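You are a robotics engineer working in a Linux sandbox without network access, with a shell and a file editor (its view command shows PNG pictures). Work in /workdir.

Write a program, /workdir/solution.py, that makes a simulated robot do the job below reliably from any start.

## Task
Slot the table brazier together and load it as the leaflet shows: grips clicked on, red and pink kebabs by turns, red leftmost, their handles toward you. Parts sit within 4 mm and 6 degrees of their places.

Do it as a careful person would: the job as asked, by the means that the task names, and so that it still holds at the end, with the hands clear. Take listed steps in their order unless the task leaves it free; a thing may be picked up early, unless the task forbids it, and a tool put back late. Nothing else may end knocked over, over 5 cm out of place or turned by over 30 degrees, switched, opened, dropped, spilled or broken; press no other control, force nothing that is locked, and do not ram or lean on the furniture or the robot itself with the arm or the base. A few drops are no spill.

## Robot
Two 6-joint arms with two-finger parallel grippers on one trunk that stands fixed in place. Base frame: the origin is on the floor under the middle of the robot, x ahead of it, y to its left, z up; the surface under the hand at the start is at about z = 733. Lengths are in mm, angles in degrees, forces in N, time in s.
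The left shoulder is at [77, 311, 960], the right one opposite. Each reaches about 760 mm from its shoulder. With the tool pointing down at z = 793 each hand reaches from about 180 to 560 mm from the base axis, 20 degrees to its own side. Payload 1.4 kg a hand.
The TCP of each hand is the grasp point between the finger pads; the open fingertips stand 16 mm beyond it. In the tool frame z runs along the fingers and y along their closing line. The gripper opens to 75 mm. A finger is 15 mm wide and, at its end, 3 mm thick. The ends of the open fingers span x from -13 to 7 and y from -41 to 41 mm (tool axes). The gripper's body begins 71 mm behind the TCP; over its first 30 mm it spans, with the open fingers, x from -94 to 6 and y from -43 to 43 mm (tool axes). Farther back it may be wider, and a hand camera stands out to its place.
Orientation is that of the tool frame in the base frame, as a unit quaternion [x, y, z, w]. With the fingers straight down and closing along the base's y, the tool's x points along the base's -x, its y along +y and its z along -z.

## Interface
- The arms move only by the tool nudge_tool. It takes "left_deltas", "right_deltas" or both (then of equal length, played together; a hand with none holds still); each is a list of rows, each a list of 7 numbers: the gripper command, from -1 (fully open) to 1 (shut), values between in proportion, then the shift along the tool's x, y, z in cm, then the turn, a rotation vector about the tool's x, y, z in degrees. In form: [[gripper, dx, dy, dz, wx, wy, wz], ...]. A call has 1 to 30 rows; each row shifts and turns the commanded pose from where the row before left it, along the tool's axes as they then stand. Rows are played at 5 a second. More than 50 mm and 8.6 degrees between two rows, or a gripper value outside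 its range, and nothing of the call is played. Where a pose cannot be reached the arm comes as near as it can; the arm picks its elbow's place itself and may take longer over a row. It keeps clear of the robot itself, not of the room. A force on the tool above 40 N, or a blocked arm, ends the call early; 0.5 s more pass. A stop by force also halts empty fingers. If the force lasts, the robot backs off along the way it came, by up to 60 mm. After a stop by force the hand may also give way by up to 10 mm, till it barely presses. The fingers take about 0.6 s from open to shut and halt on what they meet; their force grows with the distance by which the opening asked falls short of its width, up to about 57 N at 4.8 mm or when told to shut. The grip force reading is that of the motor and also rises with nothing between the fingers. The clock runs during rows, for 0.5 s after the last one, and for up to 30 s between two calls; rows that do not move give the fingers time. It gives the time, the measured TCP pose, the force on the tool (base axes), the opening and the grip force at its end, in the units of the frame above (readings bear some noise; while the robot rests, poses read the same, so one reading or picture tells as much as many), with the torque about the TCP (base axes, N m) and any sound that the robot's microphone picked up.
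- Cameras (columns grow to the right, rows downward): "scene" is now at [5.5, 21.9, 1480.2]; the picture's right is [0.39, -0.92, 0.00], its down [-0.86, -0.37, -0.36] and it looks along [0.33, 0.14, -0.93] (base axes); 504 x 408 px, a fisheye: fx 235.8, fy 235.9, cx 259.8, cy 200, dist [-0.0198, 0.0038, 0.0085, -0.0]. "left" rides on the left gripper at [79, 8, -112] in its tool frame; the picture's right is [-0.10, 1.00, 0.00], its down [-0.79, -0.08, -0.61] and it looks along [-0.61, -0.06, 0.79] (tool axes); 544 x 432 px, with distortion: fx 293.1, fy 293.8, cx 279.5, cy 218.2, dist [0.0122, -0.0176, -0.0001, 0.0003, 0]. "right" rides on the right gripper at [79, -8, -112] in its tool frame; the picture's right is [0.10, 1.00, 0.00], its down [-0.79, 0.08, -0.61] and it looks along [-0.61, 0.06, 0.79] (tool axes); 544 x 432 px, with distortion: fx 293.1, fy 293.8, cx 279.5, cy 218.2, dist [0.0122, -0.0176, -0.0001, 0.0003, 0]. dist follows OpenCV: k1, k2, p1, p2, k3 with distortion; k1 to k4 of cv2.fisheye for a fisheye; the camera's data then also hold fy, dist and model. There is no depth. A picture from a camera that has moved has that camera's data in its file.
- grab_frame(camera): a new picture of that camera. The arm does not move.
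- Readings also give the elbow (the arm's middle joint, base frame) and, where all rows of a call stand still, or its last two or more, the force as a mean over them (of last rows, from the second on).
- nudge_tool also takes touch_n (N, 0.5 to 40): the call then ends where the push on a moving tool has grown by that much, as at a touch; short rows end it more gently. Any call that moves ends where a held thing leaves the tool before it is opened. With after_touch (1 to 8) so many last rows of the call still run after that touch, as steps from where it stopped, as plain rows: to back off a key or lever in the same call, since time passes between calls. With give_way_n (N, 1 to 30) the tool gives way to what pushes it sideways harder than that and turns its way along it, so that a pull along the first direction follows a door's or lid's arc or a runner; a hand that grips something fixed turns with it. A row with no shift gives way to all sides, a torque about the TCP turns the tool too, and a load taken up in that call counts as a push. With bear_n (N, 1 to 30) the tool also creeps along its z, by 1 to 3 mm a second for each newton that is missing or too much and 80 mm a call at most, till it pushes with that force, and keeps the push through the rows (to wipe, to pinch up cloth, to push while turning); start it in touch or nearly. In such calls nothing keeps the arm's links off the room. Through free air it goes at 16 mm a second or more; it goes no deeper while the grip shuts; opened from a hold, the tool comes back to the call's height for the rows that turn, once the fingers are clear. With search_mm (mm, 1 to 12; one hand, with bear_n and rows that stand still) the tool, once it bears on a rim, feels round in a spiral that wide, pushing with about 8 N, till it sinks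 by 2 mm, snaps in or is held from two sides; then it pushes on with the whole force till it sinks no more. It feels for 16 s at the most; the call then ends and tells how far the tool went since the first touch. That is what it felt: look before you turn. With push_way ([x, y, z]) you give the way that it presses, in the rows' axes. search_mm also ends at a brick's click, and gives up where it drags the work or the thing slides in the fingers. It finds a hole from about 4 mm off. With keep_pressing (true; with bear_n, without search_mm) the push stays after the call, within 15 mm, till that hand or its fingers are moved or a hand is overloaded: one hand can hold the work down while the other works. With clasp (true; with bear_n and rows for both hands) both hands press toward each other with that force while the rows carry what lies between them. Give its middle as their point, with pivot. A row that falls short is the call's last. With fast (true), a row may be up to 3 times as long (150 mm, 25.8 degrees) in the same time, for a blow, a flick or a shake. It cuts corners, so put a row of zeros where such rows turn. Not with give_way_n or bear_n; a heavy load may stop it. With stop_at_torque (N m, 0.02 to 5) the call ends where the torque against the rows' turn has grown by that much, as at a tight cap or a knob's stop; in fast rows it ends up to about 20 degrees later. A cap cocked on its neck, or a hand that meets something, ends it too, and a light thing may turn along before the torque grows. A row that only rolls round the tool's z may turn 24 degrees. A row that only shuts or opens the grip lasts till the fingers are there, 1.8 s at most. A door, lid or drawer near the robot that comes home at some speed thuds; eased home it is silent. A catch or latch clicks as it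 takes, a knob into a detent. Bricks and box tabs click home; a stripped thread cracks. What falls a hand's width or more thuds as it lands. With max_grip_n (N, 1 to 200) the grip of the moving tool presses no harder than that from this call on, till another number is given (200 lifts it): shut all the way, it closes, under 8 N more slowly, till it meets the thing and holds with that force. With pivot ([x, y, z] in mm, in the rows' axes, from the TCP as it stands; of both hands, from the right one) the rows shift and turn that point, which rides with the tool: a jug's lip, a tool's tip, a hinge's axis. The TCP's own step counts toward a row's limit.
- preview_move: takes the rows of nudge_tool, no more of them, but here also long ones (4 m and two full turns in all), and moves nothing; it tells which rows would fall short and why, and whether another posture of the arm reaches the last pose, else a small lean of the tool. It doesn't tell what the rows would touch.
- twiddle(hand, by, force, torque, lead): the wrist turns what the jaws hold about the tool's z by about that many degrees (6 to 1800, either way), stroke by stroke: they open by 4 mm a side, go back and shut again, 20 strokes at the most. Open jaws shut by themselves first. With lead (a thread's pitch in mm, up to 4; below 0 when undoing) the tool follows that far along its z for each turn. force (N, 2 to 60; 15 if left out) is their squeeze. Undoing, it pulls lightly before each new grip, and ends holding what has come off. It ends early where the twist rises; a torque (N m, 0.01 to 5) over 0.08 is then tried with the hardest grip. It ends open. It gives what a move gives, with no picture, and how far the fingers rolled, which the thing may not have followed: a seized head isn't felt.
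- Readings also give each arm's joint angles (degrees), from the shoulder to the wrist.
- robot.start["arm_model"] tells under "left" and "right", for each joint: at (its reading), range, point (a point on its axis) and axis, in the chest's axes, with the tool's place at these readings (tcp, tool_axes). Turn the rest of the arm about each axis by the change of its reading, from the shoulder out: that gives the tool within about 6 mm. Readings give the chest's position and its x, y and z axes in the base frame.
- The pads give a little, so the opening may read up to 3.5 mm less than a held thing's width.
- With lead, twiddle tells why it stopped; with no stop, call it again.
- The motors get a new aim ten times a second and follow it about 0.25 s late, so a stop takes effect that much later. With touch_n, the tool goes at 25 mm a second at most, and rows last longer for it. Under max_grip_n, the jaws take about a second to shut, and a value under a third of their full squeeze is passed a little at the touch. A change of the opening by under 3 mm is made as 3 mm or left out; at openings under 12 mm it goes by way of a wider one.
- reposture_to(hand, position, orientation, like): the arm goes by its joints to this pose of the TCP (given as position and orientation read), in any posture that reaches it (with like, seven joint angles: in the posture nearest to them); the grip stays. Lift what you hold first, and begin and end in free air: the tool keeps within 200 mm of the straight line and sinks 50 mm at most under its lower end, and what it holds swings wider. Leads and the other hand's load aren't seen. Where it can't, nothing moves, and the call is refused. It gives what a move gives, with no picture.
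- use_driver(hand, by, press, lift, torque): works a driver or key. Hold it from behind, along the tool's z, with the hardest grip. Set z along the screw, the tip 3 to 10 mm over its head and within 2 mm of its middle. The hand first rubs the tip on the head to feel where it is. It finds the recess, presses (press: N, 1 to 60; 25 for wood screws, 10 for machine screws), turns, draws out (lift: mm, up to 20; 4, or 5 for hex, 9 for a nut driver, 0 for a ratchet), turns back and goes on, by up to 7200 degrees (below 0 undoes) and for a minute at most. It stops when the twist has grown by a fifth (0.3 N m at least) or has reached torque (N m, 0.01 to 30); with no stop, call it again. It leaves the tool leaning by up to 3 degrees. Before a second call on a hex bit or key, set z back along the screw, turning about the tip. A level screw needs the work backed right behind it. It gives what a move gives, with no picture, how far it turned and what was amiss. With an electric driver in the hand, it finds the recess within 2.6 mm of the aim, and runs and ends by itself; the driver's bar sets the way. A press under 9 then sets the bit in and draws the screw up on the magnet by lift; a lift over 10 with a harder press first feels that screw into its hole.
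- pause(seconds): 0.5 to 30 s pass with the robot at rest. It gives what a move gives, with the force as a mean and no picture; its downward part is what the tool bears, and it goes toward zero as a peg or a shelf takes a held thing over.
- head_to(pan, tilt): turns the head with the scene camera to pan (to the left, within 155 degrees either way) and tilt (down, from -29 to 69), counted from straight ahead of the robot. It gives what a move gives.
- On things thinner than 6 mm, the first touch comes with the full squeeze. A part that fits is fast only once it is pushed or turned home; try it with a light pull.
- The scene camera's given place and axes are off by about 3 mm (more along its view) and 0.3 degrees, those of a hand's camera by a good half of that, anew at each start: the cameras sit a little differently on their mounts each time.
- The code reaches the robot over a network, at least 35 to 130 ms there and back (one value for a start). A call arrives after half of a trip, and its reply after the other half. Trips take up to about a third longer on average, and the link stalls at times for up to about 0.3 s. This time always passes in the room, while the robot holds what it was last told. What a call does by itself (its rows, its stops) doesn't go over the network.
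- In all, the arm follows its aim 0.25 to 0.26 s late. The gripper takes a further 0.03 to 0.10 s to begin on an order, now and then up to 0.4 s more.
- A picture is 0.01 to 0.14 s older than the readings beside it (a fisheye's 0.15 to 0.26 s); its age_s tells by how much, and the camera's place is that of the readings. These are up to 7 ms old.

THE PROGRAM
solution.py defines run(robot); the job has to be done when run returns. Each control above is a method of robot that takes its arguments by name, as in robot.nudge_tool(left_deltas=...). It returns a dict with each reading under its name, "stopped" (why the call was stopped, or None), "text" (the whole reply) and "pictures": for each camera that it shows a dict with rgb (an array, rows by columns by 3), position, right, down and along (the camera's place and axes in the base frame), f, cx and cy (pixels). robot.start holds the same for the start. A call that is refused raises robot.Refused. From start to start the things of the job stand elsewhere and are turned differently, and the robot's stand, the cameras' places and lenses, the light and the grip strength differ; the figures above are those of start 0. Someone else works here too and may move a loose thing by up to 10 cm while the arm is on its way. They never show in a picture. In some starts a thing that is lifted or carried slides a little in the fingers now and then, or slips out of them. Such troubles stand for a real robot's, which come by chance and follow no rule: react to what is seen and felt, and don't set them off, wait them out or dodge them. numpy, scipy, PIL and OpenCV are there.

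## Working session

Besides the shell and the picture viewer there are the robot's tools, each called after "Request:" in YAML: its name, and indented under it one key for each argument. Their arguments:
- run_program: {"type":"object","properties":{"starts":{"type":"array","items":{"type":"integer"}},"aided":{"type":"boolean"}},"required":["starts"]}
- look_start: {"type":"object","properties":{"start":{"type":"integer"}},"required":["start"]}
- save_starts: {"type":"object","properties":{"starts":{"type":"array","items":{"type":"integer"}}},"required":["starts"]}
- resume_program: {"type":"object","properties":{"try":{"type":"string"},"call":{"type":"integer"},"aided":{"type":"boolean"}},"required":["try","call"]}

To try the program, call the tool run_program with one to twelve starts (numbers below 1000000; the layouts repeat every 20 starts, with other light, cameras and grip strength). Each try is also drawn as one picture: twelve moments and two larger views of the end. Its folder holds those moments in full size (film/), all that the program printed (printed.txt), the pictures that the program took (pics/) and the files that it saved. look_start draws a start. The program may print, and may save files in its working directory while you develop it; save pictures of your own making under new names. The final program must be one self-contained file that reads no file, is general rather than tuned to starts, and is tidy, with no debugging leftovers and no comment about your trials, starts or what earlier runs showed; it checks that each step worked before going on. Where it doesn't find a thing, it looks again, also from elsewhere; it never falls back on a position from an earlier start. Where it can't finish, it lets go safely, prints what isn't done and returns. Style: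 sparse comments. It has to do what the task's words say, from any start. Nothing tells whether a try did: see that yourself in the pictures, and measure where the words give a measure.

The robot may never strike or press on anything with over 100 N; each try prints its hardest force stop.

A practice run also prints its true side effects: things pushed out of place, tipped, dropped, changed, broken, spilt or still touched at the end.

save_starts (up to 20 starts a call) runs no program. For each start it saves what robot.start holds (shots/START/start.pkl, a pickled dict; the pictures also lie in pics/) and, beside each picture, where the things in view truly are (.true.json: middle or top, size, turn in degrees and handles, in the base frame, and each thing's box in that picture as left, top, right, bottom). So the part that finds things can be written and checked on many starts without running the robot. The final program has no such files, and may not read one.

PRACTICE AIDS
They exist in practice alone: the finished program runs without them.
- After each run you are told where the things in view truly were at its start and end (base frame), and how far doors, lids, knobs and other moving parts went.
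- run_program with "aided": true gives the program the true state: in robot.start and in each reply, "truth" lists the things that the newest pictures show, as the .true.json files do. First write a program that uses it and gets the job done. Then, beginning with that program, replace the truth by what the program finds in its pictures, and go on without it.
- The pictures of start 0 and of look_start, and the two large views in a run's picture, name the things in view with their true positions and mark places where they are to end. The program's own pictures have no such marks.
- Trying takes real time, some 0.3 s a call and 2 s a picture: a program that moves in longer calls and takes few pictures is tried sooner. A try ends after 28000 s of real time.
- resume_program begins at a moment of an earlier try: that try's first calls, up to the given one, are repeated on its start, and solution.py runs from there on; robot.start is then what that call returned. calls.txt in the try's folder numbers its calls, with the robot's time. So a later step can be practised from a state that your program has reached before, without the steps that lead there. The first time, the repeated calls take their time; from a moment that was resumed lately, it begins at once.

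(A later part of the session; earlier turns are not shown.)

```bash
cd /workdir; cat src/h_grasps.py src/i_handling.py
```

```text
from g_looking import *  # DEV


# ---------------------------------------------------------------- grasps

X_AXIS, Y_AXIS = np.eye(3)[:2]
GRASP = np.dtype([("pose", float, (4, 4)), ("held", float, (4, 4)), ("cost", float), ("give", float), ("push", float),
                  ("lift", float), ("width", float), ("opening", float), ("force", float), ("style", "U5")])
TIP_GAP = 1.5


def span(limit, step):
    return np.arange(-limit, limit + 1, step)


def pinches(points, closing, leans, bite, width, opening, give=0.0, cost=0.0, force=200, style="flat", at=np.eye(4)):
    """Tool poses on a thing. The fingertips reach `bite` past a point, or up to `give` less where the table is in
    the way, and lean from the thing's upright about the closing line."""
    rows = []
    for (k, point), y, lean in itertools.product(enumerate(points), (closing, -closing), leans):
        T = at @ frame(np.cross(UP, y), y, -UP, point) @ turn("y", lean) @ shift(z=bite - 16)
        rows.append((T, T, cost + 0.5 * (k > 0), give, 0, 40, width, opening, force, style))
    return rows


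def ledge_pinches():
    """Pinches on the ledge of a fallen end plate. Taken askew, the plate turns square to the pads as it lifts."""
    rows = []
    for face, sign, skew, lean in itertools.product((1, -1), (1, -1), span(60, 5), span(45, 15)):
        y, z = sign * UP, -face * Y_AXIS
        square = frame(np.cross(y, z), y, z, (0, face * 9.5, LEDGE - 2))
        T = square @ turn("x", skew) @ turn("y", lean)
        width = 4 * np.cos(skew * DEG) + 12.5 * abs(np.sin(skew * DEG))
        opening = 2 * round(max(width + 9, 19) / 2)
        tips = np.array(list(itertools.product((-5.5, 6.5), (-opening / 2 - 3, opening / 2 + 3), (16,))))
        depth = ((face * carry(T, tips)[:, 1]).min() - 2) / -(face * T[1, 2])
        push = (opening - width) / 2 * abs(np.tan(skew * DEG)) + 2
        held = square @ turn("y", lean) @ shift(z=-10 - abs(skew) / 10)
        cost = 2 + (skew / 18) ** 2 + (lean / 40) ** 2
        rows.append((T @ shift(z=depth), held, cost, 0, push, 75, 4, opening, 200, "ledge"))
    return rows


def askew_pinches():
    """Pinches on the tab of an end plate that stands too far off for an upright hand."""
    rows = []
    for (square, *_), skew in itertools.product(pinches([(0, 0, 117)], Y_AXIS, span(30, 15), 8, 3, 24), (10, 17, 24)):
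        rows += [(square @ shift(z=8) @ turn("x", a) @ shift(z=-8), square, 2 + skew / 4, 0, 0, 50, 3, 24, 200, "askew")
                 for a in (skew, -skew)]
    return rows


GRASPS = dict(
    base=pinches([(x, y, 14) for x in (0, 60, -60) for y in (101, -101)], Y_AXIS, span(20, 10), 3, 3, 22)
    + pinches([(x, 0, 14) for x in (148.5, -148.5)], X_AXIS, span(20, 10), 3, 3, 22),
    end_plate=pinches([(0, 0, 96), (35, 0, 80), (-35, 0, 80)], Y_AXIS, span(50, 10), 8, 3, 24)
    + ledge_pinches() + askew_pinches(),
    side_plate=pinches([(0, 0, 55), (38, 0, 55), (-38, 0, 55)], Y_AXIS, span(54, 9), 10, 3, 22),
    grate=pinches([(0, 0, 19)], X_AXIS, span(32, 8), 8, 6, 28),
    briquette=[row for opening, cost in ((60, 0), (48, 0.8)) for row in pinches(
        [(0, 0, 0), (22, 0, 0), (-22, 0, 0)], Y_AXIS, span(60, 10), 3, 36, opening, 0, cost, 20, "edge")],
    grip=pinches([(0, 0, 16)], Y_AXIS, span(40, 10), 8, 13, 30)
    + [row for at in turn("x", [90, -90]) for row in
       pinches([(0, 0, 0)], X_AXIS, span(30, 10), 6, 60, 75, 5, style="ends", at=shift(z=10) @ at)
       + pinches([(0, 0, 0)], Y_AXIS, span(15, 15), 6, 26, 42, 5, style="width", at=shift(z=13) @ at)],
    red_kebab=pinches([(-112, 0, 0), (-135, 0, 0)], Y_AXIS, span(48, 8), 5, 15, 32, force=15))
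GRASPS["pink_kebab"] = GRASPS["red_kebab"]


@functools.lru_cache
def sound_grasps(kind):
    choices = np.array(GRASPS[kind], GRASP).view(np.recarray)
    return choices[[inside(SHAPES[kind], carry(g.pose, hand_shape("left", g.opening).skin)).min() > 0.2 for g in choices]]


def grasps(kind):
    """The grasps in which the open hand keeps clear of the thing itself."""
    return sound_grasps(kind).copy()


def lowest(hand, tools, openings):
    """Height over the table of the open hand's lowest corner."""
    out = np.zeros(len(tools))
    for size in set(openings):
        out[openings == size] = carry(tools[openings == size], hand_shape(hand, size).corners)[..., 2].min(-1)
    return out - TABLE


def grasps_at(hand, kind, T):
    """The grasps that the table leaves on a thing at T."""
    choices = grasps(kind)
    tools = T @ choices.pose
    back = np.maximum(TIP_GAP - lowest(hand, tools, choices.opening), 0) / np.maximum(-tools[:, 2, 2], 1e-3)
    choices.cost += np.where((back <= choices.give) & (tools[:, 2, 2] < -0.3), 0.2 * back, np.inf)
    choices.pose, choices.held = (poses @ shift(z=-np.minimum(back, choices.give)) for poses in (choices.pose, choices.held))
    return choices


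def grounded(shape, T):
    return shift(z=TABLE - carry(T, shape.corners)[..., 2].min(-1)) @ T


def settled(shape, T):
    """The pose that a thing left nearly upright on the table rocks into."""
    return grounded(shape, shift(*T[:3, 3]) @ turn("z", heading(T)) if T[2, 2] > 0.9 else T)


def headroom(belief, name, T, tools):
    """The lift that brings the fingertips clear of the thing's top."""
    return carry(T, belief.shape(name).corners)[:, 2].max() - carry(tools, [(0, 0, 16)])[..., 0, 2] + 15


def awkwardness(belief, hand, tools, lifted, least=2.5):
    """Cost of working with the tool in these poses; infinite out of reach."""
    spare = np.minimum(belief.solve(hand, tools)[1], belief.solve(hand, lifted)[1])
    tilt = np.arccos(np.clip(-tools[..., 2, 2], -1, 1)) / DEG
    clear = body_room(carry(tools, [(86, 0, -119)]))[..., 0] > 12
    return np.where(clear & (spare > least), (tilt / 40) ** 2 + 8 / np.maximum(spare, 1), np.inf)


def rate(belief, hand, name, T, choices, rise=0.0, least=2.5):
    """Cost of each grasp while the thing is at T; infinite where it cannot be done."""
    tools = T @ choices.pose
    lifted = shift(z=np.maximum(headroom(belief, name, T, tools), np.maximum(choices.lift, rise))) @ tools
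    cost = awkwardness(belief, hand, tools @ shift(z=choices.push), lifted @ shift(z=choices.push), least)
    possible = np.isfinite(cost + choices.cost) & (lowest(hand, tools, choices.opening) > 0)
    cost[~possible] = np.inf
    for size in set(choices.opening[possible]):
        k = np.flatnonzero((choices.opening == size) & possible)
        room = clearance(belief, hand, np.array([tools[k], lifted[k]]), size, (name, OTHER[hand]), {}, 12, 12).min(0)
        cost[k] += np.where(room > least - 0.5, 0.2 * (12 - room), np.inf)
    return cost


def burden(belief, name, others):
    """Cost for other things that lie in the way of lifting this one."""
    lifted = carry(shift(z=np.arange(8, 60, 2.5)) @ belief.pose(name), belief.shape(name).skin)
    return min((distance_to(belief, set(others) - {name}, lifted, 5) < 0).sum() / 4, 20)


def taking_costs(giver, opening, local, choices, costs):
    """Adds to the costs of the other hand's grasps for nearness to a hand that holds the thing at `local`."""
    costs = np.array(costs)
    for size in set(choices.opening[np.isfinite(costs)]):
        k = np.flatnonzero((choices.opening == size) & np.isfinite(costs))
        tools = local @ choices.pose[k] @ shift(z=[[0], [-25], [-50]])
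        points = carry(tools, hand_shape(OTHER[giver], size).skin)
        apart = inside(hand_shape(giver, opening), points).min((0, 2))
        costs[k] += np.where(apart > 7.5, 30 / np.maximum(apart, 1), np.inf)
    return costs
from h_grasps import *  # DEV


# ---------------------------------------------------------------- handling

def shows(found):
    return found.ok and found.seen > 5


class Handler(Finder):
    """Picks things up, passes them from hand to hand and puts them down."""

    def __init__(self, robot):
        super().__init__(robot)
        self.grasp, self.origin, self.placed = {}, {}, {}

    def confirm(self, name, *cameras):
        """Makes sure by the first camera that shows it well that the thing is where it is believed to be."""
        if not any(shows(self.observe(camera, [name])[name]) for camera in cameras):
            raise Lost(name)

    def close_on(self, hand, name, g):
        B = self.belief
        width = self.jaws(hand, 0, g.force)
        note("closed", width, to_vector(B.relative(name, hand, g.pose)[0]))  # DEV
        if not max(g.width - 6, 1) < width < g.width + (13 if g.style in ("ledge", "askew") else 4):
            self.jaws(hand, g.opening)
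            return False
        B.attach(name, hand)
        self.grasp[hand] = g
        if g.style in ("ledge", "askew"):
            B.put(name, "end_plate", inv(g.held), [0.01] * 6, hand)
            B.loosen(name, [3, 0.5, 2.5, 3, 4, 1], B.pose(hand))
        else:
            B.loosen(name, [0.7, 4, 0.7, 4, 1, 4], B.pose(hand))
            B.constrain(name, hand, np.eye(4), [99, 0.3, 99, 3 if g.style == "edge" else 0.4, 99, 0.6], g.pose)
        return True

    def let_go(self, hand, name, parent=None):
        self.belief.attach(name, parent)
        self.relax(hand)
        self.jaws(hand, self.grasp[hand].opening)

    def seize(self, hand, name, g):
        """Looks at the thing from above, goes down and shuts the fingers on it."""
        B = self.belief

        def over(height):
            return shift(z=height) @ B.pose(name) @ g.pose

        high = headroom(B, name, B.pose(name), over(0))
        self.park(OTHER[hand])
        self.jaws(hand, g.opening)
        for _ in range(3):
            self.go(hand, over(high))
            self.confirm(name, hand)
            if gap(B.pose(hand), over(high))[0] < 8:
                break
        self.settle(hand, over(high), 2)
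        self.glide(hand, over(min(12, high / 2)), 70, within=1.5)
        self.glide(hand, over(0) @ shift(z=g.push), 40, contact=True)
        note("at grasp", self.lag(hand))  # DEV
        if gap(B.pose(hand), over(0))[0] > 6 + g.push or not self.close_on(hand, name, g):
            self.glide(hand, shift(z=high) @ B.pose(hand))
            raise Setback(f"missed {name}")

    def pick(self, hand, name, g):
        B = self.belief
        self.seize(hand, name, g)
        T, self.origin[name] = B.pose(hand), B.pose(name)
        if self.glide(hand, shift(z=max(headroom(B, name, B.pose(name), T), g.lift)) @ T, 50):
            raise Setback(f"{name} did not come along")
        self.confirm(name, hand, "scene")
        note("in hand", B.opening[hand], to_vector(B.relative(name, hand, g.held)[0]))  # DEV

    def meeting(self, giver, name, choices, costs):
        """A pose in the air at which the other hand can take the thing, and its grasp there."""
        B, taker = self.belief, OTHER[giver]
        local = B.relative(name, giver)[0]
        costs = taking_costs(giver, self.grasp[giver].opening, local, choices, costs)
        usable = [k for k in np.argsort(costs)[:24] if np.isfinite(costs[k])]
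        joints = self.rng.uniform((-70, 0, 0, -20, -70, -110), (10, 0, 0, 100, 70, 110), (1500, 6))
        tools = forward(giver, joints * (SIDE[giver], 1, 1, 1, 1, 1))
        tools[:, :3, 3] = self.rng.uniform((320, -90, 920), (470, 130, 1030), (len(tools), 3))
        spare = B.solve(giver, tools @ shift(z=-40))[1]
        spare = np.minimum(spare, B.solve(giver, tools)[1])
        tools, spare = tools[spare > 8], spare[spare > 8]
        taking = tools[:, None] @ local @ choices.pose[usable]
        spare = np.minimum(spare[:, None], np.minimum(B.solve(taker, taking)[1], B.solve(taker, taking @ shift(z=-55))[1]))
        cost = np.where(spare > 8, 40 / spare, np.inf) + costs[usable]
        cost += 1.5 * (tools[:, None, 2, 2] + taking[..., 2, 2])
        before = dict(B.joints)
        try:
            for i, k in zip(*np.unravel_index(np.argsort(cost, None)[:80], cost.shape)):
                g = choices[usable[k]]
                B.joints[giver] = B.solve(giver, tools[i])[0]
                both = np.array([taking[i, k], taking[i, k] @ shift(z=-55)])
                if (np.isfinite(cost[i, k]) and clearance(B, giver, tools[i], ignore=[taker]) > 25
                        and clearance(B, taker, both, g.opening, [name, giver]).min() > 25
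                        and clearance(B, taker, both, g.opening, [name]).min() > 6):
                    return tools[i], g
        finally:
            B.joints.update(before)
        raise Setback(f"no way to pass {name} over")

    def hand_over(self, giver, name, choices, costs):
        B, taker = self.belief, OTHER[giver]
        T, g = self.meeting(giver, name, choices, costs)

        def before(distance):
            return B.pose(name) @ g.pose @ shift(z=-distance)

        self.park(taker)
        self.go(giver, T)
        self.confirm(name, giver, "scene")
        self.jaws(taker, g.opening)
        self.go(taker, before(55))
        self.confirm(name, taker, giver)
        self.glide(taker, before(42), 60, within=2)
        self.observe(taker, [name])
        self.settle(taker, before(42), 2)
        self.glide(taker, before(0), 50, contact=True)
        note("taking", self.lag(taker))  # DEV
        if not self.close_on(taker, name, g):
            self.glide(taker, B.pose(taker) @ shift(z=-55))
            raise Setback(f"missed {name}")
        self.follow(taker, [B.joints[taker]], contact=True)
        self.relax(giver)
        self.jaws(giver, self.grasp[giver].opening)
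        self.glide(giver, B.pose(giver) @ shift(z=-40))
        self.park(giver)
        self.confirm(name, taker, "scene")
        return g

    def press(self, hand):
        """Pushes straight down, harder and harder, till a snap has been heard."""
        for force in (6, 12, 18, 24, 29, 33):
            if "snap" in self.heard or self.bear(hand, force):
                break
        if self.belief.pressing[hand]:
            self.bear(hand, 0.0)
        return "snap" in self.heard

    def bear(self, hand, force):
        self.belief.pressing[hand] = force
        note("press", force, to_vector(self.belief.pose(hand)), self.lag(hand), self.reply[hand + "_wrist_force"])  # DEV
        return self.follow(hand, [self.aim[hand]], contact=True)

    def lower(self, hand, name, T):
        """Sets the held thing down at T, outside the brazier."""
        B = self.belief

        def over(height):
            return shift(z=height) @ T @ inv(B.relative(name, hand)[0])

        self.park(OTHER[hand])
        self.go(hand, over(50))
        self.observe(hand, [name])
        self.glide(hand, over(10), 60, within=2)
        self.glide(hand, over(-1), 40, contact=True)
        if (B.pose(name) - T)[2, 3] > 4:
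            raise Setback(f"{name} does not reach the table")
        self.let_go(hand, name)
        enter(B, name, B.things[name].kind, settled(B.shape(name), T), 3)
        self.glide(hand, shift(z=60) @ B.pose(hand))
        self.confirm(name, hand, "scene")

    def misfit(self, name, place):
        return to_vector(inv(place.pose) @ self.belief.relative(name, "base")[0])

    def put(self, hand, name, place):
        """Lowers the held thing into its place and lets go."""
        B, helper, stage = self.belief, OTHER[hand], place.stage
        focus, cameras = [name, "base"], [hand]

        def over(height):
            return shift(z=height) @ B.pose("base") @ place.pose @ inv(B.relative(name, hand)[0])

        def sink(height):
            """Goes down and, if the thing catches, circles till it finds its way."""
            self.glide(hand, over(height), 40, contact=True)
            for radius in (3, 6, None):
                note("down", height, self.misfit(name, place), self.lag(hand))  # DEV
                if self.misfit(name, place)[2] < max(height, stage.snap) + 4.5:
                    return True
                if radius:
                    ring = shift(*np.vstack([circle(radius, 8)] * 2 + [(0, 0)]).T)
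                    self.follow(hand, B.solve(hand, ring @ over(height))[0], 20, contact=True)
            return False

        self.park(helper)
        self.go(hand, over(stage.rise))
        first = self.observe(hand, focus)
        if first["base"].seen > 8 and not first["base"].ok:
            self.confirm("base", "scene")
        self.settle(hand, over(stage.rise), 3)
        B.loosen(name, [0.7, 0.2, 0.7, 0.2, 0.7, 0.2], B.pose(hand))
        mouth = carry(B.pose("base") @ place.pose, [(0, 0, stage.entry)])
        if self.aim_camera(helper, mouth, focus, B.relative(name, "base")[1], (190, 320), 45):
            cameras.insert(0, helper)
        for attempt in range(3):
            self.glide(hand, over(stage.entry + 8), 60, within=2)
            note("blind", self.misfit(name, place))  # DEV
            if not any([shows(self.observe(camera, focus)[name]) for camera in cameras]):
                raise Lost(name)
            note("mouth", self.misfit(name, place), B.spread(name, "base"))  # DEV
            self.settle(hand, over(stage.entry + 8))
            self.heard = ""
            if stage.entry > 10 and not sink(stage.entry - 10):
                continue
            if stage.play[1] > 2:
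                self.glide(hand, over(8), 50, within=1)
            if sink(-3) and (not stage.snap or self.press(hand)):
                break
        else:
            self.glide(hand, over(stage.rise))
            raise Setback(f"{name} does not go in")
        self.let_go(hand, name, "base")
        self.placed[name] = place
        B.loosen(name, [1, 1, 2, 2, 2, 1])
        B.constrain(name, "base", place.pose, stage.play)
        rise = max(headroom(B, name, B.pose(name), B.pose(hand)) + 10, stage.rise / 2)
        self.glide(hand, shift(z=rise) @ B.pose(hand), 70)
        self.confirm(name, *cameras, "scene")
        note("placed", self.misfit(name, place))  # DEV
```

```bash
cd /workdir; cat src/j_job.py
```

```text
from i_handling import *  # DEV


# ---------------------------------------------------------------- job

def stage(kind, spots, rise, entry, play, turns=(0, 180), snap=0.0):
    """One picture of the leaflet. The spots are in the frame of the base, whose x points to the robot's left.
    A part comes in from `rise` above its spot, meets its guides at `entry` and is left with some `play`."""
    return SimpleNamespace(**locals())


def notches(xs):
    return [shift(x, 0, FLOOR + SIDE_RISE + NOTCH + 1) @ turn("z", -90) for x in xs]


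STAGES = [
    stage("end_plate", [shift(x, 0, FLOOR) @ turn("z", 90) for x in (END_X, -END_X)], 55, 20,
          (0.6, 0.5, 0.6, 1, 0.2, 0.3)),
    stage("side_plate", [shift(0, y, FLOOR + SIDE_RISE) for y in (SIDE_Y, -SIDE_Y)], 88, 65,
          (0.7, 0.7, 0.6, 1, 0.2, 0.3)),
    stage("grate", [shift(0, 0, FLOOR + LEDGE)], 100, 70, (9, 9, 0.6, 0.2, 0.2, 9)),
    stage("briquette", [shift(x, 0, FLOOR + LEDGE + 19.6) for x in (68, -68)], 90, 8, (9, 9, 0.7, 2, 0.5, 9)),
    stage("grip", [shift(x, 0, FLOOR + TAB_TOP - 16) @ turn("z", 90) for x in (END_X, -END_X)], 50, 16,
          (1, 1, 1, 2, 1, 1), snap=5),
    stage("red_kebab", notches(NOTCHES[::-2]), 45, 8, (9, 1, 0.7, 3, 0.5, 0.7), (0,)),
    stage("pink_kebab", notches(NOTCHES[-2::-2]), 45, 8, (9, 1, 0.7, 3, 0.5, 0.7), (0,))]
PASSING, GIVE_UP = 6.0, 7
SMALL = ("briquette", "grip")
TROUBLES = (Setback, ArithmeticError, LookupError, ValueError)


def by_air(kind, g):
    """Whether a thing held in this grasp goes straight to the other hand, rather than by way of the table."""
    return "plate" in kind or g.style == "ends"


def reach_cost(belief, bases):
    """How awkward the hardest seats are for each pose of the base, by grasps in which their parts can come."""
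    bases, total = bases @ turn("z", 180 * (heading(bases) < 0)), 0
    for stage, spot in ((STAGES[1], 1), (STAGES[2], 0), (STAGES[5], 0), (STAGES[6], 0)):
        choices, names, best = grasps(stage.kind), belief.named(stage.kind), 8
        choices = choices[choices.cost == 0]
        for hand, angle in itertools.product(HANDS, stage.turns):
            picks = np.min([rate(belief, hand, name, belief.pose(name), choices, least=4) for name in names]
                           + [np.full(len(choices), 1 if stage.kind == "side_plate" or not names else np.inf)], 0)
            tools = (bases @ stage.spots[spot] @ turn("z", angle))[:, None] @ choices.pose[np.isfinite(picks)]
            costs = awkwardness(belief, hand, tools, shift(z=stage.rise) @ tools, 4) + (hand == "right") * (spot == 1)
            best = np.minimum(best, costs.min(1, initial=8))
        total = total + best ** 3
    return np.cbrt(total)


def floor_room(belief, names, points):
    """Distance of points on the table from the footprints of the named things."""
    free = np.ones((800, 500), np.uint8)
    for name in names:
        for corners, _ in belief.shape(name).solids:
            pixels = carry(belief.pose(name), corners)[:, :2] / 2 + (0, 400)
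            cv2.fillConvexPoly(free, cv2.convexHull(pixels.round().astype(np.int32)), 0)
    signed = cv2.distanceTransform(free, cv2.DIST_L2, 5) - cv2.distanceTransform(1 - free, cv2.DIST_L2, 5)
    return 2 * sample(signed, points[..., :2] / 2 + (0, 400))


def rim_room(belief, names, bases):
    """Room between the named things and the rim of the base, for each of its poses."""
    ring = np.array(rounded(150, 102.5, 10))
    rim = np.vstack([np.linspace(a, b, int(norm(a - b) / 14) + 1, False) for a, b in zip(ring, np.roll(ring, 1, 0))])
    return floor_room(belief, names, carry(bases, np.c_[rim, np.zeros(len(rim))])).min(1)


def plan_slide(belief, leeway):
    """Poses that slide the base past its neighbours till it lies across, with all its seats in reach.
    Small things may be in the way, at a price."""
    start, small = belief.pose("base"), belief.named(*SMALL)
    askew = abs(wrap(heading(start) - 90, 180))
    if askew < 15.5 and reach_cost(belief, start[None])[0] < 2.8 + leeway:
        return []
    axes = span(120, 8), span(128, 8), span(110 if askew > 40 else 20 + 5 * round(askew / 5), 5)
    dx, dy, angle = grid(*axes)
    poses = shift(dx, dy) @ start @ turn("z", angle)
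    room = rim_room(belief, set(belief.things) - {"base", *small}, poses)
    crowding = np.minimum(np.exp((14 - room) / 5), 1e4)
    spacing = np.array([rim_room(belief, [name], poses) for name in small]).reshape(-1, len(poses))
    hindrance = crowding + 5 * ramp(spacing, 18, 8).sum(0)
    index = np.arange(len(poses)).reshape([len(axis) for axis in axes])
    edges = []
    for step in list(itertools.product((-1, 0, 1), repeat=3))[14:]:
        a, b = (index[tuple(slice(max(s * k, 0), n + min(s * k, 0)) for k, n in zip(step, index.shape))].ravel()
                for s in (1, -1))
        edges.append((norm(np.array(step) * (8, 8, 12)) * (1 + (hindrance[a] + hindrance[b]) / 4), a, b))
    weight, a, b = np.concatenate(edges, 1)
    graph = coo_matrix((weight, (a.astype(int), b.astype(int))), (len(poses),) * 2)
    cost, before = dijkstra(graph, False, len(poses) // 2, return_predecessors=True)
    askew = np.abs(wrap(heading(poses) - 90, 180))
    cost += np.where(askew < 14, 60 * crowding + 120 * ramp(spacing, 32, 20).sum(0) + 2 * askew, np.inf)
    cost += 5 * np.maximum(np.abs(poses[:, 0, 3] - 485) - 20, 0)
    goals = np.argsort(cost)[:600]
    route = [goals[np.argmin(cost[goals] + 20 * np.maximum(reach_cost(belief, poses[goals]), 2) ** 3)]]
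    while before[route[-1]] >= 0:
        route.append(before[route[-1]])
    note("slide", poses[route[0]][:2, 3], heading(poses[route[0]]), room[route[::-1]].round(), reach_cost(belief, poses[route[:1]]))  # DEV
    return list(poses[route[-2::-1]])


def blockers(belief, route):
    """The small things that the base would brush on its route, or hem in at the end."""
    rooms = {name: rim_room(belief, [name], np.array(route)) for name in belief.named(*SMALL) * bool(route)}
    return [name for name, room in rooms.items() if room.min() < 8 or room[-1] < 20]


class Job(Handler):
    """Works through the leaflet."""

    def __init__(self, robot):
        super().__init__(robot)
        self.setbacks, self.slides, self.route = 0, 0, []

    def slide_base(self, route):
        """Pinches the rim of the base and slides it along the first part of the route."""
        B, choices, route = self.belief, grasps("base"), route[:9]
        costs = np.array([[rate(B, hand, "base", T, choices) for T in [B.pose("base")] + route]
                          for hand in HANDS]).max(1) + choices.cost
        move = to_vector(inv(B.pose("base")) @ route[-1])
        push = unit(np.r_[move[:2], 130 * move[5] * DEG])
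        costs += np.abs(130 * push[2] - choices.pose[:, 0, 3] * push[1] + choices.pose[:, 1, 3] * push[0]) / 50
        if not np.isfinite(costs.min()):
            if len(route) == 1:
                raise Setback("no hold on the base")
            return self.slide_base(route[:len(route) // 2])
        k, best = np.unravel_index(costs.argmin(), costs.shape)
        hand, g = HANDS[k], choices[best]
        self.seize(hand, "base", g)
        local = inv(B.pose("base")) @ B.pose(hand)
        try:
            for T in route:
                if self.glide(hand, T @ local, 45):
                    raise Setback("the base is stuck")
            self.settle(hand, T @ local, 1.5, 5)
            note("slid", to_vector(inv(T) @ B.pose("base")), self.trim[hand])  # DEV
        finally:
            self.let_go(hand, "base")
            T = B.pose("base")
            B.put("base", "base", shift(*T[:2, 3], TABLE) @ turn("z", heading(T)), [5, 5, 0.4, 0.1, 0.1, 2.5])
        self.glide(hand, shift(z=60) @ B.pose(hand))
        self.confirm("base", hand, "scene")

    def places(self, stage):
        """The ways in which a part may sit in the first free spot of a stage."""
        facing = turn("z", 0 if heading(self.belief.pose("base")) > 0 else 180)
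        taken = [place.spot for place in self.placed.values()]
        free = [k for k in range(len(stage.spots)) if (stage.kind, k) not in taken]
        return [SimpleNamespace(stage=stage, pose=facing @ stage.spots[k] @ turn("z", angle), spot=(stage.kind, k))
                for k in free[:1] for angle in stage.turns]

    def seat_costs(self, hand, name, places, choices, least=2.5):
        B, costs = self.belief, np.full((len(places), len(choices)), np.inf)
        usable = np.isin(choices.style, ("flat", "edge", "askew"))
        held = choices[usable]
        held.pose = held.held
        for row, place in zip(costs, places * int(usable.any())):
            row[usable] = rate(B, hand, name, B.pose("base") @ place.pose, held, place.stage.rise, least)
        return costs

    def onward_costs(self, name, places):
        """For each hand and grasp: the cost of seating the thing, and of doing so or else passing it on."""
        choices = grasps(self.belief.things[name].kind)
        direct = {hand: self.seat_costs(hand, name, places, choices).min(0) for hand in HANDS}
        passed = {hand: np.where(choices.style == "flat", 2 * PASSING + direct[OTHER[hand]].min(), np.inf)
                  for hand in HANDS}
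        return direct, {hand: np.where(choices.style == "askew", np.inf, np.minimum(direct[hand], passed[hand]))
                        + choices.cost for hand in HANDS}

    def pick_costs(self, hand, name, T):
        """The grasps on a thing at T, and their costs. After setbacks chance has a say, so that others get tried."""
        choices = grasps_at(hand, self.belief.things[name].kind, T)
        chance = self.rng.uniform(0, 0.7 * self.setbacks, len(choices))
        return choices, rate(self.belief, hand, name, T, choices) + choices.cost + chance

    def choose(self, names, places):
        """The hand, thing and grasp that begin the easiest way to one of the places."""
        B, options, kind = self.belief, [], places[0].stage.kind
        direct, onward = self.onward_costs(names[0], places)
        for name, hand in itertools.product(names, HANDS):
            choices, first = self.pick_costs(hand, name, B.pose(name))
            first += burden(B, name, names)
            options += [(cost + seat, True, hand, name, g) for cost, seat, g in zip(first, direct[hand], choices)]
            options += [(cost + PASSING * (1 if by_air(kind, g) else 4), not by_air(kind, g), hand, name, g)
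                        for cost, g in zip(first, choices)]
        best, choice = np.inf, None
        for cost, final, hand, name, g in sorted(options, key=lambda option: option[0]):
            if not final and cost + onward[OTHER[hand]].min() < best:
                cost += taking_costs(hand, g.opening, inv(g.held), grasps(kind), onward[OTHER[hand]]).min()
            elif not final:
                continue
            if cost < best:
                best, choice = cost, (hand, name, g)
        if choice is None:
            raise Setback(f"no way to take a {kind} to its place")
        note("choose", choice[:2], choice[2].style, to_vector(choice[2].pose), round(best, 1))  # DEV
        return choice

    def actual_grasp(self, hand, name):
        grasp = np.array([self.grasp[hand]], GRASP).view(np.recarray)
        grasp.held[0] = inv(self.belief.relative(name, hand)[0])
        return grasp

    def free_spots(self, hand, name, worth=lambda poses: 0):
        """Poses on free parts of the table in which the hand can leave the thing, the best first."""
        B, shape, g = self.belief, self.belief.shape(name), self.actual_grasp(hand, name)[0]
        rest = np.eye(4) if g.style == "flat" else self.origin[name]
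        rest = shift(*-carry(rest, [shape.middle])[0]) @ rest
        x, y, angle = self.rng.uniform((B.front, -300, 0), (560, 480, 360), (20000, 3)).T
        poses = grounded(shape, shift(x, y) @ turn("z", angle) @ rest)
        points = carry(poses, shape.skin[::len(shape.skin) // 60 + 1])
        room = np.minimum(floor_room(B, set(B.things) - {name}, points), points[..., 0] - B.front + 8).min(1)
        for T in self.route:
            room = np.minimum(room, inside(SHAPES["base"], carry(inv(T), points * (1, 1, 0) + (TABLE + 6) * UP)).min(1))
        poses = poses[room > (32 if KINDS[name] in SMALL else 14)]
        costs = awkwardness(B, hand, poses @ g.held, shift(z=60) @ poses @ g.held)
        poses, costs = poses[np.isfinite(costs)][:900], costs[np.isfinite(costs)][:900]
        if not len(poses):
            return []
        costs += worth(poses) + np.abs(poses[:, 1, 3]) / 150 + self.rng.uniform(0, 1, len(costs))
        roomy = (T for T in poses[np.argsort(costs)[:250]]
                 if clearance(B, hand, T @ g.held, g.opening, (name, OTHER[hand]), {}, sink=20) > 9)
        return list(itertools.islice(roomy, 30))

    def relay(self, hand, name, places):
        """Sets the thing down where either hand can take it anew and reach its place."""
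        B, shape = self.belief, self.belief.shape(name)
        direct, onward = self.onward_costs(name, places)
        for h, (k, g) in itertools.product(HANDS, enumerate(grasps(KINDS[name]))):
            if by_air(KINDS[name], g):
                direct[h][k] = PASSING + taking_costs(h, g.opening, inv(g.held), grasps(KINDS[name]), onward[OTHER[h]]).min()
            direct[h][k] = min(direct[h][k], 40)

        def worth(poses):
            rests, best = np.array([settled(shape, T) for T in poses]), 99
            for h in HANDS:
                choices = grasps_at(h, KINDS[name], rests[0])
                usable = np.isfinite(choices.cost)
                tools = rests[:, None] @ choices.pose[usable]
                costs = awkwardness(B, h, tools, shift(z=50) @ tools) + (choices.cost + direct[h])[usable]
                best = np.minimum(best, costs.min(1))
            return best

        spots = self.free_spots(hand, name, worth)
        costs = [min((self.pick_costs(h, name, settled(shape, T))[1] + direct[h]).min() for h in HANDS) for T in spots]
        if not np.isfinite(costs).any():
            raise Setback(f"no spot to leave {name} for another grasp")
        note("relay", to_vector(spots[np.argmin(costs)]), np.round(costs[:8], 1), min(costs))  # DEV
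        self.lower(hand, name, spots[np.argmin(costs + np.arange(len(costs)) / 20)])

    def carry_on(self, hand, name, due):
        """Seats the held thing or, if this grasp can't or its turn has not come, passes it on."""
        kind = KINDS[name]
        places = self.places(next(stage for stage in STAGES if stage.kind == kind))
        costs = self.seat_costs(hand, name, places, self.actual_grasp(hand, name), 0)[:, 0]
        note("put", name, hand, places[0].spot, costs.round(1))  # DEV
        if kind != due.kind and "plate" in kind:
            self.lower(hand, name, self.origin[name])
        elif kind == due.kind and np.isfinite(costs.min()):
            self.put(hand, name, places[costs.argmin()])
        elif kind == due.kind and by_air(kind, self.grasp[hand]):
            self.hand_over(hand, name, grasps(kind), self.onward_costs(name, places)[1][OTHER[hand]])
        else:
            self.relay(hand, name, places)

    def clear_away(self, name):
        """Picks up a thing that is in the way of the base."""
        if KINDS[name] == "grip" and name not in self.inspected:
            self.inspect(name)
        options = [(cost, hand, g) for hand in HANDS for g, cost in zip(*self.pick_costs(hand, name, self.belief.pose(name)))]
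        cost, hand, g = min(options, key=lambda option: option[0])
        if not np.isfinite(cost):
            raise Setback(f"no way to move {name} aside")
        self.pick(hand, name, g)

    def at_hand(self, kind):
        """The parts of a kind that are still to be placed and whose poses are known well."""
        return [name for name in self.belief.named(kind) if name not in self.placed
                and (kind != "end_plate" or name in self.inspected)]

    def fetch(self, places):
        kind = places[0].stage.kind
        if not self.at_hand(kind):
            for name in set(self.belief.named(kind)) - set(self.placed):
                self.forget(name)
            self.search(kind)
        if not self.at_hand(kind):
            raise Setback(f"no {kind} found")
        for name in sorted(set(self.at_hand(kind)) - self.inspected) * (kind == "grip"):
            self.inspect(name)
        self.pick(*self.choose(self.at_hand(kind), places))

    def reopen(self):
        """Counts the parts that do not sit in their places as not placed."""
        for name, place in list(self.placed.items()):
            misfit = self.misfit(name, place) if name in self.belief.things else np.full(6, 99)
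            if norm(misfit[:3]) > 3.2 or norm(misfit[3:]) > 5:
                print(f"{name} does not sit right")
                del self.placed[name]

    def check(self):
        """Looks the finished brazier over from two sides."""
        B, shots = self.belief, []
        for name in self.placed:
            B.loosen(name, [0.7] * 6, shift(*centre(B, name)))
        points = carry(B.pose("base"), np.c_[rounded(140, 120, 40), [100] * 16])
        for _ in range(2):
            if self.glance(points, shots, (300, 400)):
                for name in B.named("grip", "red_kebab", "pink_kebab"):
                    found = track(B, self.view, name, self.slack(name))
                    note("check", name, round(found.seen), round(found.quality, 2), self.misfit(name, self.placed[name]))  # DEV
                    if found.seen > 15 and found.quality < 0.4:
                        raise Lost(name)
        self.reopen()

    def step(self):
        """Makes the next move. Returns whether the job is done."""
        B = self.belief
        if "base" not in B.things or not self.calibrated:
            self.search(*COUNTS)
            return False
        self.reopen()
        holding = [(hand, name) for hand in HANDS for name in B.held(hand)]
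        if not holding:
            self.route = [] if self.placed else plan_slide(B, 1.0 * self.slides)
        due = next(filter(self.places, STAGES), None)
        if holding:
            self.carry_on(*holding[0], due)
        elif blockers(B, self.route):
            self.clear_away(blockers(B, self.route)[0])
        elif self.route:
            self.slides += 1
            self.slide_base(self.route)
        elif due:
            self.fetch(self.places(due))
        else:
            self.check()
            return not any(map(self.places, STAGES))
        return False

    def back_off(self):
        """Ends all pressing, notes what has slipped away and lifts low hands clear."""
        B = self.belief
        for hand in HANDS:
            if B.pressing[hand]:
                self.bear(hand, 0.0)
            for name in B.held(hand) * (B.opening[hand] < max(1, self.grasp[hand].width - 8) if B.held(hand) else 0):
                print(f"{name} has slipped out of the fingers")
                self.forget(name)
                self.relax(hand)
            if not B.held(hand) and not self.asked[hand]:
                self.jaws(hand, B.opening[hand] + 16)
            if clearance(B, hand, B.pose(hand), ignore=[OTHER[hand]]) < 10:
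                rising = shift(z=[50, 35, 20, 0]) @ B.pose(hand)
                self.glide(hand, rising[np.argmax(B.solve(hand, rising)[1] > 0)], 50)

    def recover(self, setback):
        """Looks at everything anew, and more closely at a thing that was lost from sight."""
        B, name, shots = self.belief, getattr(setback, "name", None), []
        self.back_off()
        self.search()
        if name not in B.things:
            return
        parent = B.things[name].parent
        if parent in HANDS:
            B.loosen(name, [8, 1, 8, 3, 20, 3], B.pose(parent))
            return self.confirm(name, "scene", parent)
        for _ in range(2):
            if self.glance(carry(B.pose(name), B.shape(name).corners), shots, (250, 350)):
                found = track(B, self.view, name, ([10, 10, 6, 6, 6, 8], shift(*centre(B, name))))
                if shows(found) and found.quality > 0.65:
                    return
        if name != "base" or not self.placed:
            self.forget(name)

    def retire(self):
        """Sets down whatever is still held and takes the hands away."""
        B = self.belief
        for hand in HANDS:
            with contextlib.suppress(*TROUBLES):
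                self.back_off()
            for name in B.held(hand):
                for T in self.free_spots(hand, name)[:3] + [self.origin[name]]:
                    with contextlib.suppress(*TROUBLES):
                        if B.held(hand):
                            self.lower(hand, name, T)
            with contextlib.suppress(*TROUBLES):
                self.park(hand)

    def work(self):
        setback, furthest = None, 0
        for _ in range(150):
            try:
                if setback:
                    self.recover(setback)
                setback = None
                if self.step():
                    break
            except TROUBLES as trouble:
                note(__import__("traceback").format_exc())  # DEV
                print(f"setback: {trouble}")
                setback, self.setbacks = trouble, self.setbacks + 1
                if self.setbacks > GIVE_UP:
                    break
            if len(self.placed) > furthest:
                furthest, self.setbacks = len(self.placed), 0
        self.retire()
        left = [name for name, kind in KINDS.items() if name not in self.placed and any(s.kind == kind for s in STAGES)]
        print("not done: " + ", ".join(left) if left else "the brazier is assembled and loaded")


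def run(robot):
    Job(robot).work()
```

```bash
cd /workdir/dev; cat driver.py go.sh m20.sh t9.py mock.py; cat hook.py rec.py lg.py t28.py; cat ed.py
```

```text
import sys; sys.path[:0]=['/workdir/src','/workdir/dev']
import traceback
from j_job import *
from hook import *
notes(); watch(Watcher)
RESUME=None
STEPS=999
class Dev(Job):
    steps=0
    def step(s):
        checkpoint(s,' '.join(map(short,list(s.placed)[-1:]))+f" clock {s.reply['clock']:.0f} "+(errs(s.belief,s.robot.truth) if s.robot.truth else ''))
        Dev.steps+=1
        if Dev.steps>STEPS: raise KeyboardInterrupt
        return Job.step(s)
def run(robot):
    R=Dev(Recorder(robot))
    if RESUME: restore(R,*RESUME)
    try: R.work()
    except KeyboardInterrupt: pass
    except Exception: log(traceback.format_exc())
    checkpoint(R,'end')
#!/bin/bash
# usage: go.sh [run ck [steps]]  -> writes the dev driver as solution.py
cd /workdir; cp dev/driver.py solution.py
if [ -n "$2" ]; then sed -i "s/^RESUME=None/RESUME=('$(basename runs/$1*)',$2)/" solution.py; fi
if [ -n "$3" ]; then sed -i "s/^STEPS=999/STEPS=$3/" solution.py; fi
grep -E "^(RESUME|STEPS)" solution.py
(OMP_NUM_THREADS=1 timeout 550 python3 t9.py 0 1 2 3 4 5 6 7 8 9 > /tmp/a.txt 2>&1 &  OMP_NUM_THREADS=1 timeout 550 python3 t9.py 10 11 12 13 14 15 16 17 18 19 > /tmp/b.txt 2>&1; wait); cat /tmp/a.txt /tmp/b.txt | cut -c1-200
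# whole job on the kinematic mock
from mock import *
import i_handling,j_job
from j_job import *
D=truths(); V='-v' in sys.argv
class Fake(Job):
    def observe(s,c,focus=(),extra=3): s.pics+=1; return {n:SimpleNamespace(ok=True,seen=99,quality=1,step=0) for n in focus}
    def close_on(s,hand,name,g):
        s.robot.w[hand]=g.width; s.asked[hand]=g.width; s.grasp[hand]=g; s.belief.put(name,s.belief.things[name].kind,inv(g.held),[.1]*6,hand); s.story+=hand[0].upper(); return True
    def lead(s,hand,j): return j*0
    def aim_camera(s,*a,**k): return False
    def check(s): pass
    def press(s,h): return True
    def let_go(s,hand,name,parent=None):
        Job.let_go(s,hand,name,parent)
        if parent: s.belief.things[name].local=s._place.pose; s.story+=f'{s._place.spot[1]} '
        else: s.story+='_'
    def put(s,hand,name,place): s._place=place; Job.put(s,hand,name,place)
if V: i_handling.note=j_job.note=lambda *a:print('>>',*a) if a[0] in('choose','put','relay','slide') else None
for s in [int(a) for a in sys.argv[1:] if a[0]!='-']:
    R=Fake(Mock(s)); B=R.belief; truth_things(B,D[s]); R.pics=0; R.story=''; t=time.time(); R.calibrated=set(HANDS); R.inspected=set(B.things)
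    try:
        for k in HANDS: R.park(k)
        for k in range(70):
            if R.step(): break
        else: R.story+='LOOP'
    except Exception as e:
        R.story+=f' !!{e!r}'
        if V:
            from t12 import why
            P=next(filter(None,map(R.places,STAGES))); k=P[0].stage.kind
            for h in HANDS:
                for n in R.at_hand(k):
                    if not B.things[n].parent: print('pick',n); why(B,h,n,B.pose(n),grasps_at(h,k,B.pose(n)),top=3)
                for p in P: print('seat'); why(B,h,n,B.pose('base')@p.pose,grasps(k),p.stage.rise,4)
    print(s,B.pose('base')[:2,3],round(wrap(heading(B.pose('base'))-90,180)),R.story,f'calls {R.robot.n} pics {R.pics} {time.time()-t:.0f}s',flush=True)
# kinematic stand-in for the robot: rows are played exactly, pictures are not looked at
from hook import *
import hook,re
def truths():
    D={}
    for l in open('/workdir/truths.txt'):
        if l.startswith('---'): cur=int(l.split()[1]); D[cur]=[]; continue
        m=re.match(r'\s+(.*?) \[(.*?)\] \[(.*?)\] (\S+) (\S+)',l)
        D[cur].append(dict(name=m[1],centre=eval(m[2]),size=eval(m[3]),yaw=float(m[4]),tilt=float(m[5])))
    return D
class Mock:
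    Refused=RuntimeError
    def __init__(s,start):
        s.start=pickle.load(open(f'/workdir/shots/{start}/start.pkl','rb')); s.n=0; s.rows=0
        s.T={h:tool_of(s.start,h) for h in HANDS}; s.w={h:75. for h in HANDS}; s.width=lambda h:0
    def reply(s):
        r=dict(stopped=None,text='',clock=s.rows/5)
        for h in HANDS:
            r.update({h+'_position':s.T[h][:3,3].copy(),h+'_orientation':Rotation.from_matrix(s.T[h][:3,:3]).as_quat(),h+'_grip_width':s.w[h],h+'_wrist_force':[0,0,0],h+'_gripper_force':0})
        return r
    def nudge_tool(s,**kw):
        s.n+=1
        for h in HANDS:
            for r in kw.get(h+'_deltas',[]):
                v=np.array(r[1:])*(10,10,10,1,1,1); assert norm(v[:3])<=50 and norm(v[3:])<=8.6,v
                s.T[h]=s.T[h]@from_vector(v); s.w[h]=max((1-r[0])*37.5,s.width(h)); s.rows+=1
        return s.reply()
    def head_to(s,**kw): s.n+=1; return s.reply()
    def pause(s,**kw): s.n+=1; return s.reply()
import sys,os,time,pickle; sys.path[:0]=['/workdir/src','/workdir/dev']
import d_vision, g_looking
from draw import *
from rec import Recorder
np.set_printoptions(precision=1,suppress=True,linewidth=170)
LOG=None; T0=time.time()
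def log(*a):
    global LOG
    if LOG is None: LOG=open('dev.log','a')
    print(*a,file=LOG,flush=True)
def truth_things(B,truth,sig=1.5,seed=0):
    cnt={}; rng=np.random.default_rng(seed)
    for t in truth:
        k,T=true_pose(t); sg=[sig,sig,.3,.1,.1,1]
        if 'plate' in k: sg=[sig,sig,.5,1,.3,1]
        if k in('grate','briquette','grip'): T[2,3]+=TABLE-carry(T,SHAPES[k].corners)[:,2].min()
        if t['tilt']>45: sg=[sig,.5,sig,.5,1,.5] if k=='grip' else [2,2,2,2,2,2]
        if 'kebab' in k:
            sg=[2,sig,.5,3,1,1]; T[2,3]=751.7
        cnt[k]=cnt.get(k,0)+1; n=k if k in('base','grate') else f'{k}{cnt[k]}'; B.put(n,k,T,sg)
        if k=='end_plate' and t['tilt'] in(98,99) and t['centre'][2]<=745: snap(B,n)
    sp=min(B.named('side_plate'),key=lambda n:B.pose(n)[0,3])
    B.put('rack','rack',shift(*B.pose(sp)[:2,3],TABLE)@turn('z',-90),[1]*6)
    kb=B.named('red_kebab','pink_kebab')
    B.put('tray','tray',shift(*np.mean([carry(B.pose(n),[[-35,0,0]])[0] for n in kb],0)[:2],TABLE)@turn('z',heading(B.pose(kb[0]))),[2,2,.3,.1,.1,1])
    B.fence=np.array([B.pose('tray')[1,3]-380,B.pose('rack')[1,3]+450])
def watch(cls):
    "logs each observation and keeps picture + belief"
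    pic,obs=cls.picture,cls.observe
    def picture(s,c):
        s._view=pic(s,c); s._before=pickle.dumps(slim(s.belief)); return s._view
    def observe(s,c,focus=(),*a,**k):
        r=obs(s,c,focus,*a,**k); n=s.robot.n
        txt=' '.join(f"{short(n_)}{'*' if n_ in focus else ''}:{f.seen:.0f}/{f.quality*100:.0f}/{f.step:.1f}" for n_,f in r.items())
        log(f'  [{n}] {c[0].upper()} {txt}')
        v=s._view; os.makedirs('obs',exist_ok=True)
        pickle.dump((c,dict(rgb=v.rgb.astype('u1'),f=v.focal[0],fy=v.focal[1],cx=v.centre[0],cy=v.centre[1],dist=v.dist,model='fish' if v.fisheye else ''),s._before,slim(s.belief),txt),open(f'obs/{n}.pk','wb'))
        return r
    cls.picture,cls.observe=picture,observe
def slim(B):
    import copy; B=copy.copy(B); return B
def short(n): return {'end_':'E','side':'S','grat':'G','briq':'Q','grip':'g','red_':'r','pink':'p','base':'B','tray':'T'}.get(n[:4],n)+(n[-1] if n[-1].isdigit() else '')
def checkpoint(R,tag=''):
    d={k:v for k,v in R.__dict__.items() if k not in('robot','_view','_before','reply','view','shots')}
    pickle.dump(d,open(f'ck{R.robot.n}.pk','wb')); log(f'CHECKPOINT {R.robot.n} {tag} t={time.time()-T0:.0f}')
def restore(R,run,n):
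    R.__dict__.update(pickle.load(open(f'/workdir/runs/{run}/ck{n}.pk','rb'))); R.robot.n=n; R.take(R.robot.start)
def state(R,h):
    r=R.reply; return f"lag{R.lag(h)} F{np.array(r[h+'_wrist_force'])} w{r[h+'_grip_width']} gf{r[h+'_gripper_force']} {r['stopped'] or ''}"
def snap(B,name):
    T=B.pose(name); p=T[:3,3]
    W=shift(p[0],p[1],0)@turn('z',heading(T))@turn('x',99.0); W[2,3]+=TABLE-carry(W,B.shape(name).corners)[:,2].min()
    B.put(name,'end_plate',W,[.2]*6); B.loosen(name,[1.5,1.5,0,0,0,1],shift(*carry(W,[(0,0,62)])[0]))
def upgrade(R):
    B=R.belief
    if not hasattr(B,'pressing'): B.pressing=dict.fromkeys(HANDS,0.0)
def tr(R,key):
    return [(t['centre'],t['yaw'],t['tilt']) for t in R.robot.truth if key in t['name']]

def err(B,n,tr):
    k=B.things[n].kind; T=B.pose(n); c=carry(T,[SHAPES[k].middle])[0]
    ts=[true_pose(t)[1] for t in tr if KIND.get(t['name'])==k]
    if not ts: return ''
    W=min(ts,key=lambda W:norm(carry(W,[SHAPES[k].middle])[0]-c))
    return f"{norm(carry(W,[SHAPES[k].middle])[0]-c):.0f}/{abs(wrap(heading(T)-heading(W),180)):.0f}"+(f"/{np.arccos(np.clip(T[:3,2]@W[:3,2],-1,1))/DEG:.0f}" if k in('grip','end_plate') else '')
def errs(B,tr): return ' '.join(f'{short(n)}:{err(B,n,tr)}' for n in B.things if err(B,n,tr))
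def notes():
    for m in ('g_looking','i_handling','j_job'): __import__(m).note=lambda *a:log('   ',*a)
import pickle,copy,os,time
class Recorder:
    "wraps the robot; logs calls and replies"
    def __init__(s,robot):
        s.r=robot; s.start=robot.start; s.Refused=robot.Refused; s.n=0; s.npic=0; s.f=open('log.pkl','ab'); s.truth=robot.start.get('truth')
        s.dump('start',{},robot.start)
    def dump(s,name,kw,r):
        r=dict(r); r['pictures']={c:{k:v for k,v in p.items() if k!='rgb'} for c,p in (r.get('pictures') or {}).items()}
        pickle.dump((s.n,name,kw,r),s.f); s.f.flush()
    def __getattr__(s,name):
        f=getattr(s.r,name)
        def g(**kw):
            s.n+=1; r=f(**kw); s.dump(name,kw,r)
            if r.get('truth') is not None: s.truth=r['truth']
            return r
        return g
def load(run):
    out=[]
    with open(run+'/log.pkl','rb') as f:
        while True:
            try: out.append(pickle.load(f))
            except EOFError: return out
import sys,re,glob
"lg.py RUN [from_call [to_call]] [-p]: compact dev.log"
a=[x for x in sys.argv[1:] if x[0]!='-']; P='-p' in sys.argv; S='-s' in sys.argv
lo=int(a[1]) if len(a)>1 else 0; hi=int(a[2]) if len(a)>2 else 1e9; n=0; tb=None
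for l in open(glob.glob(f'/workdir/runs/{a[0]}*/dev.log')[0]):
    m=re.match(r'(?:CHECKPOINT |  \[)(\d+)',l)
    if m: n=int(m[1])
    if not lo<=n<=hi: continue
    l=l.rstrip()
    if 'Traceback' in l: tb=[]; continue
    if tb is not None:
        m=re.match(r'  File .*line (\d+), in (\S+)',l)
        if m: tb.append(m[2]+':'+m[1])
        elif l[:1] not in(' ',''): print('  !!',l,' '.join(tb[3:])); tb=None
        continue
    if not l: continue
    if l.startswith('CHECK'):
        w=l.split(); keep=[x for x in w[1:] if ':' not in x or float(x.split(':')[1].split('/')[0])>6 or float(x.split('/')[1])>4 or (x.count('/')==2 and 8<float(x.split('/')[2])<150)]
        print('CK',' '.join(keep))
    elif l.startswith('  ['):
        if P: print(l)
    elif not S or l.split()[0] in('choose','end','pocket','slide','relay','check'): print(' ',re.sub(r'\s+',' ',l.replace('np.float64','')).replace('[ ','[').strip()[:170])
from mock import *
from j_job import *
D=truths(); R=Job(Mock(19)); B=R.belief; truth_things(B,D[19]); G=grasps('grip'); flat=np.where(G.style=='flat',G.cost,np.inf)
for h in HANDS: R.park(h)
giver='right'
for g in G[G.style=='ends'][:14]:
    B.put('grip1','grip',inv(g.held),[.1]*6,giver); R.grasp[giver]=g; B.opening[giver]=60
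    c=taking_costs(giver,g.opening,inv(g.held),G,flat)
    try: T,t=R.meeting(giver,'grip1',G,flat); r=(T[:3,2],(T@inv(g.held)@t.pose)[:3,2])
    except Setback as e: r=e
    print('top in tool',inv(g.held)[:3,2],c[:18].round(0),r)
import glob
def sub(f,a,b,n=1):
    f=glob.glob(f'/workdir/src/{f}_*.py')[0] if len(f)==1 else f
    s=open(f).read(); assert a in s,(f,a); open(f,'w').write(s.replace(a,b,n))
def between(f,a,b,new):
    "replaces from the start of a up to (not including) b"
    f=glob.glob(f'/workdir/src/{f}_*.py')[0] if len(f)==1 else f
    s=open(f).read(); i=s.index(a); j=s.index(b,i) if b else len(s); open(f,'w').write(s[:i]+new+s[j:])
```

```bash
cd /workdir/dev; OMP_NUM_THREADS=1 python3 t28.py 2>&1 | cut -c1-220; (OMP_NUM_THREADS=1 python3 t9.py -v 7 2>&1 | grep -n -i "grip\|!!" | cut -c1-200 | head -12) 
```

```text
top in tool [ 0.9  0.  -0.5] [inf inf inf inf inf inf inf inf inf inf inf inf inf inf inf inf inf inf] no way to pass grip1 over
top in tool [ 0.9  0.  -0.3] [ 3.  2.  2.  2.  3. inf inf inf inf  3.  2.  2.  2.  3. inf inf inf inf] (array([ 0.2,  0.5, -0.8]), array([ 0.9, -0.3, -0.3]))
top in tool [ 1.   0.  -0.2] [ 2.  2.  2.  2.  3. inf inf inf inf  2.  2.  2.  2.  3. inf inf inf inf] (array([-0.3,  0.7, -0.6]), array([ 0.7, -0.1, -0.7]))
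top in tool [ 1.  0. -0.] [ 2.  2.  2.  2.  3.  3. inf inf inf  2.  2.  2.  2.  3.  3. inf inf inf] (array([-0.1,  0.6, -0.8]), array([ 0.8, -0.4, -0.4]))
top in tool [1.  0.  0.2] [ 2.  2.  2.  2.  3.  3.  4. inf inf  2.  2.  2.  2.  3.  3.  4. inf inf] (array([-0.3,  0.8, -0.5]), array([ 0.7, -0.3, -0.6]))
top in tool [0.9 0.  0.3] [ 2.  2.  2.  2.  2.  3.  3. inf inf  2.  2.  2.  2.  2.  3.  3. inf inf] (array([ 0.1,  0.7, -0.7]), array([ 0.5, -0.8, -0.2]))
top in tool [0.9 0.  0.5] [ 2.  2.  2.  2.  2.  2.  3. inf inf  2.  2.  2.  2.  2.  2.  3. inf inf] (array([ 0. ,  0.8, -0.6]), array([ 0.7, -0.7, -0.2]))
top in tool [-0.9  0.   0.5] [ 3.  2.  2.  2.  3. inf inf inf inf  3.  2.  2.  2.  3. inf inf inf inf] (array([ 0.1,  0.8, -0.6]), array([ 0.2, -0.9, -0.4]))
top in tool [-0.9  0.   0.3] [ 3.  2.  2.  4. inf inf inf inf inf  3.  2.  2.  4. inf inf inf inf inf] (array([ 0.2,  0.9, -0.4]), array([ 0. , -0.7, -0.7]))
top in tool [-1.   0.   0.2] [inf  3.  3. inf inf inf inf inf inf inf  3.  3. inf inf inf inf inf inf] (array([ 0.1,  0.8, -0.6]), array([ 0.5, -0.7, -0.5]))
top in tool [-1.  0. -0.] [inf inf inf inf inf inf inf inf inf inf inf inf inf inf inf inf inf inf] no way to pass grip1 over
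top in tool [-1.   0.  -0.2] [inf inf inf inf inf inf inf inf inf inf inf inf inf inf inf inf inf inf] no way to pass grip1 over
top in tool [-0.9  0.  -0.3] [inf inf inf inf inf inf inf inf inf inf inf inf inf inf inf inf inf inf] no way to pass grip1 over
top in tool [-0.9  0.  -0.5] [inf inf inf inf inf inf inf inf inf inf inf inf inf inf inf inf inf inf] no way to pass grip1 over
17:>> choose ('right', 'grip2') ends [  0.   11.4  10.   69.3  69.3 -69.3] 11.3
18:>> put grip2 right ('grip', 0) [inf inf]
19:pick grip1
31:pick grip1
41:7 [501.6 161.6] 12 L_L_L0 L1 L0 L1 L0 L0 L1 R !!Setback('no way to pass grip2 over') calls 174 pics 41 14s
```

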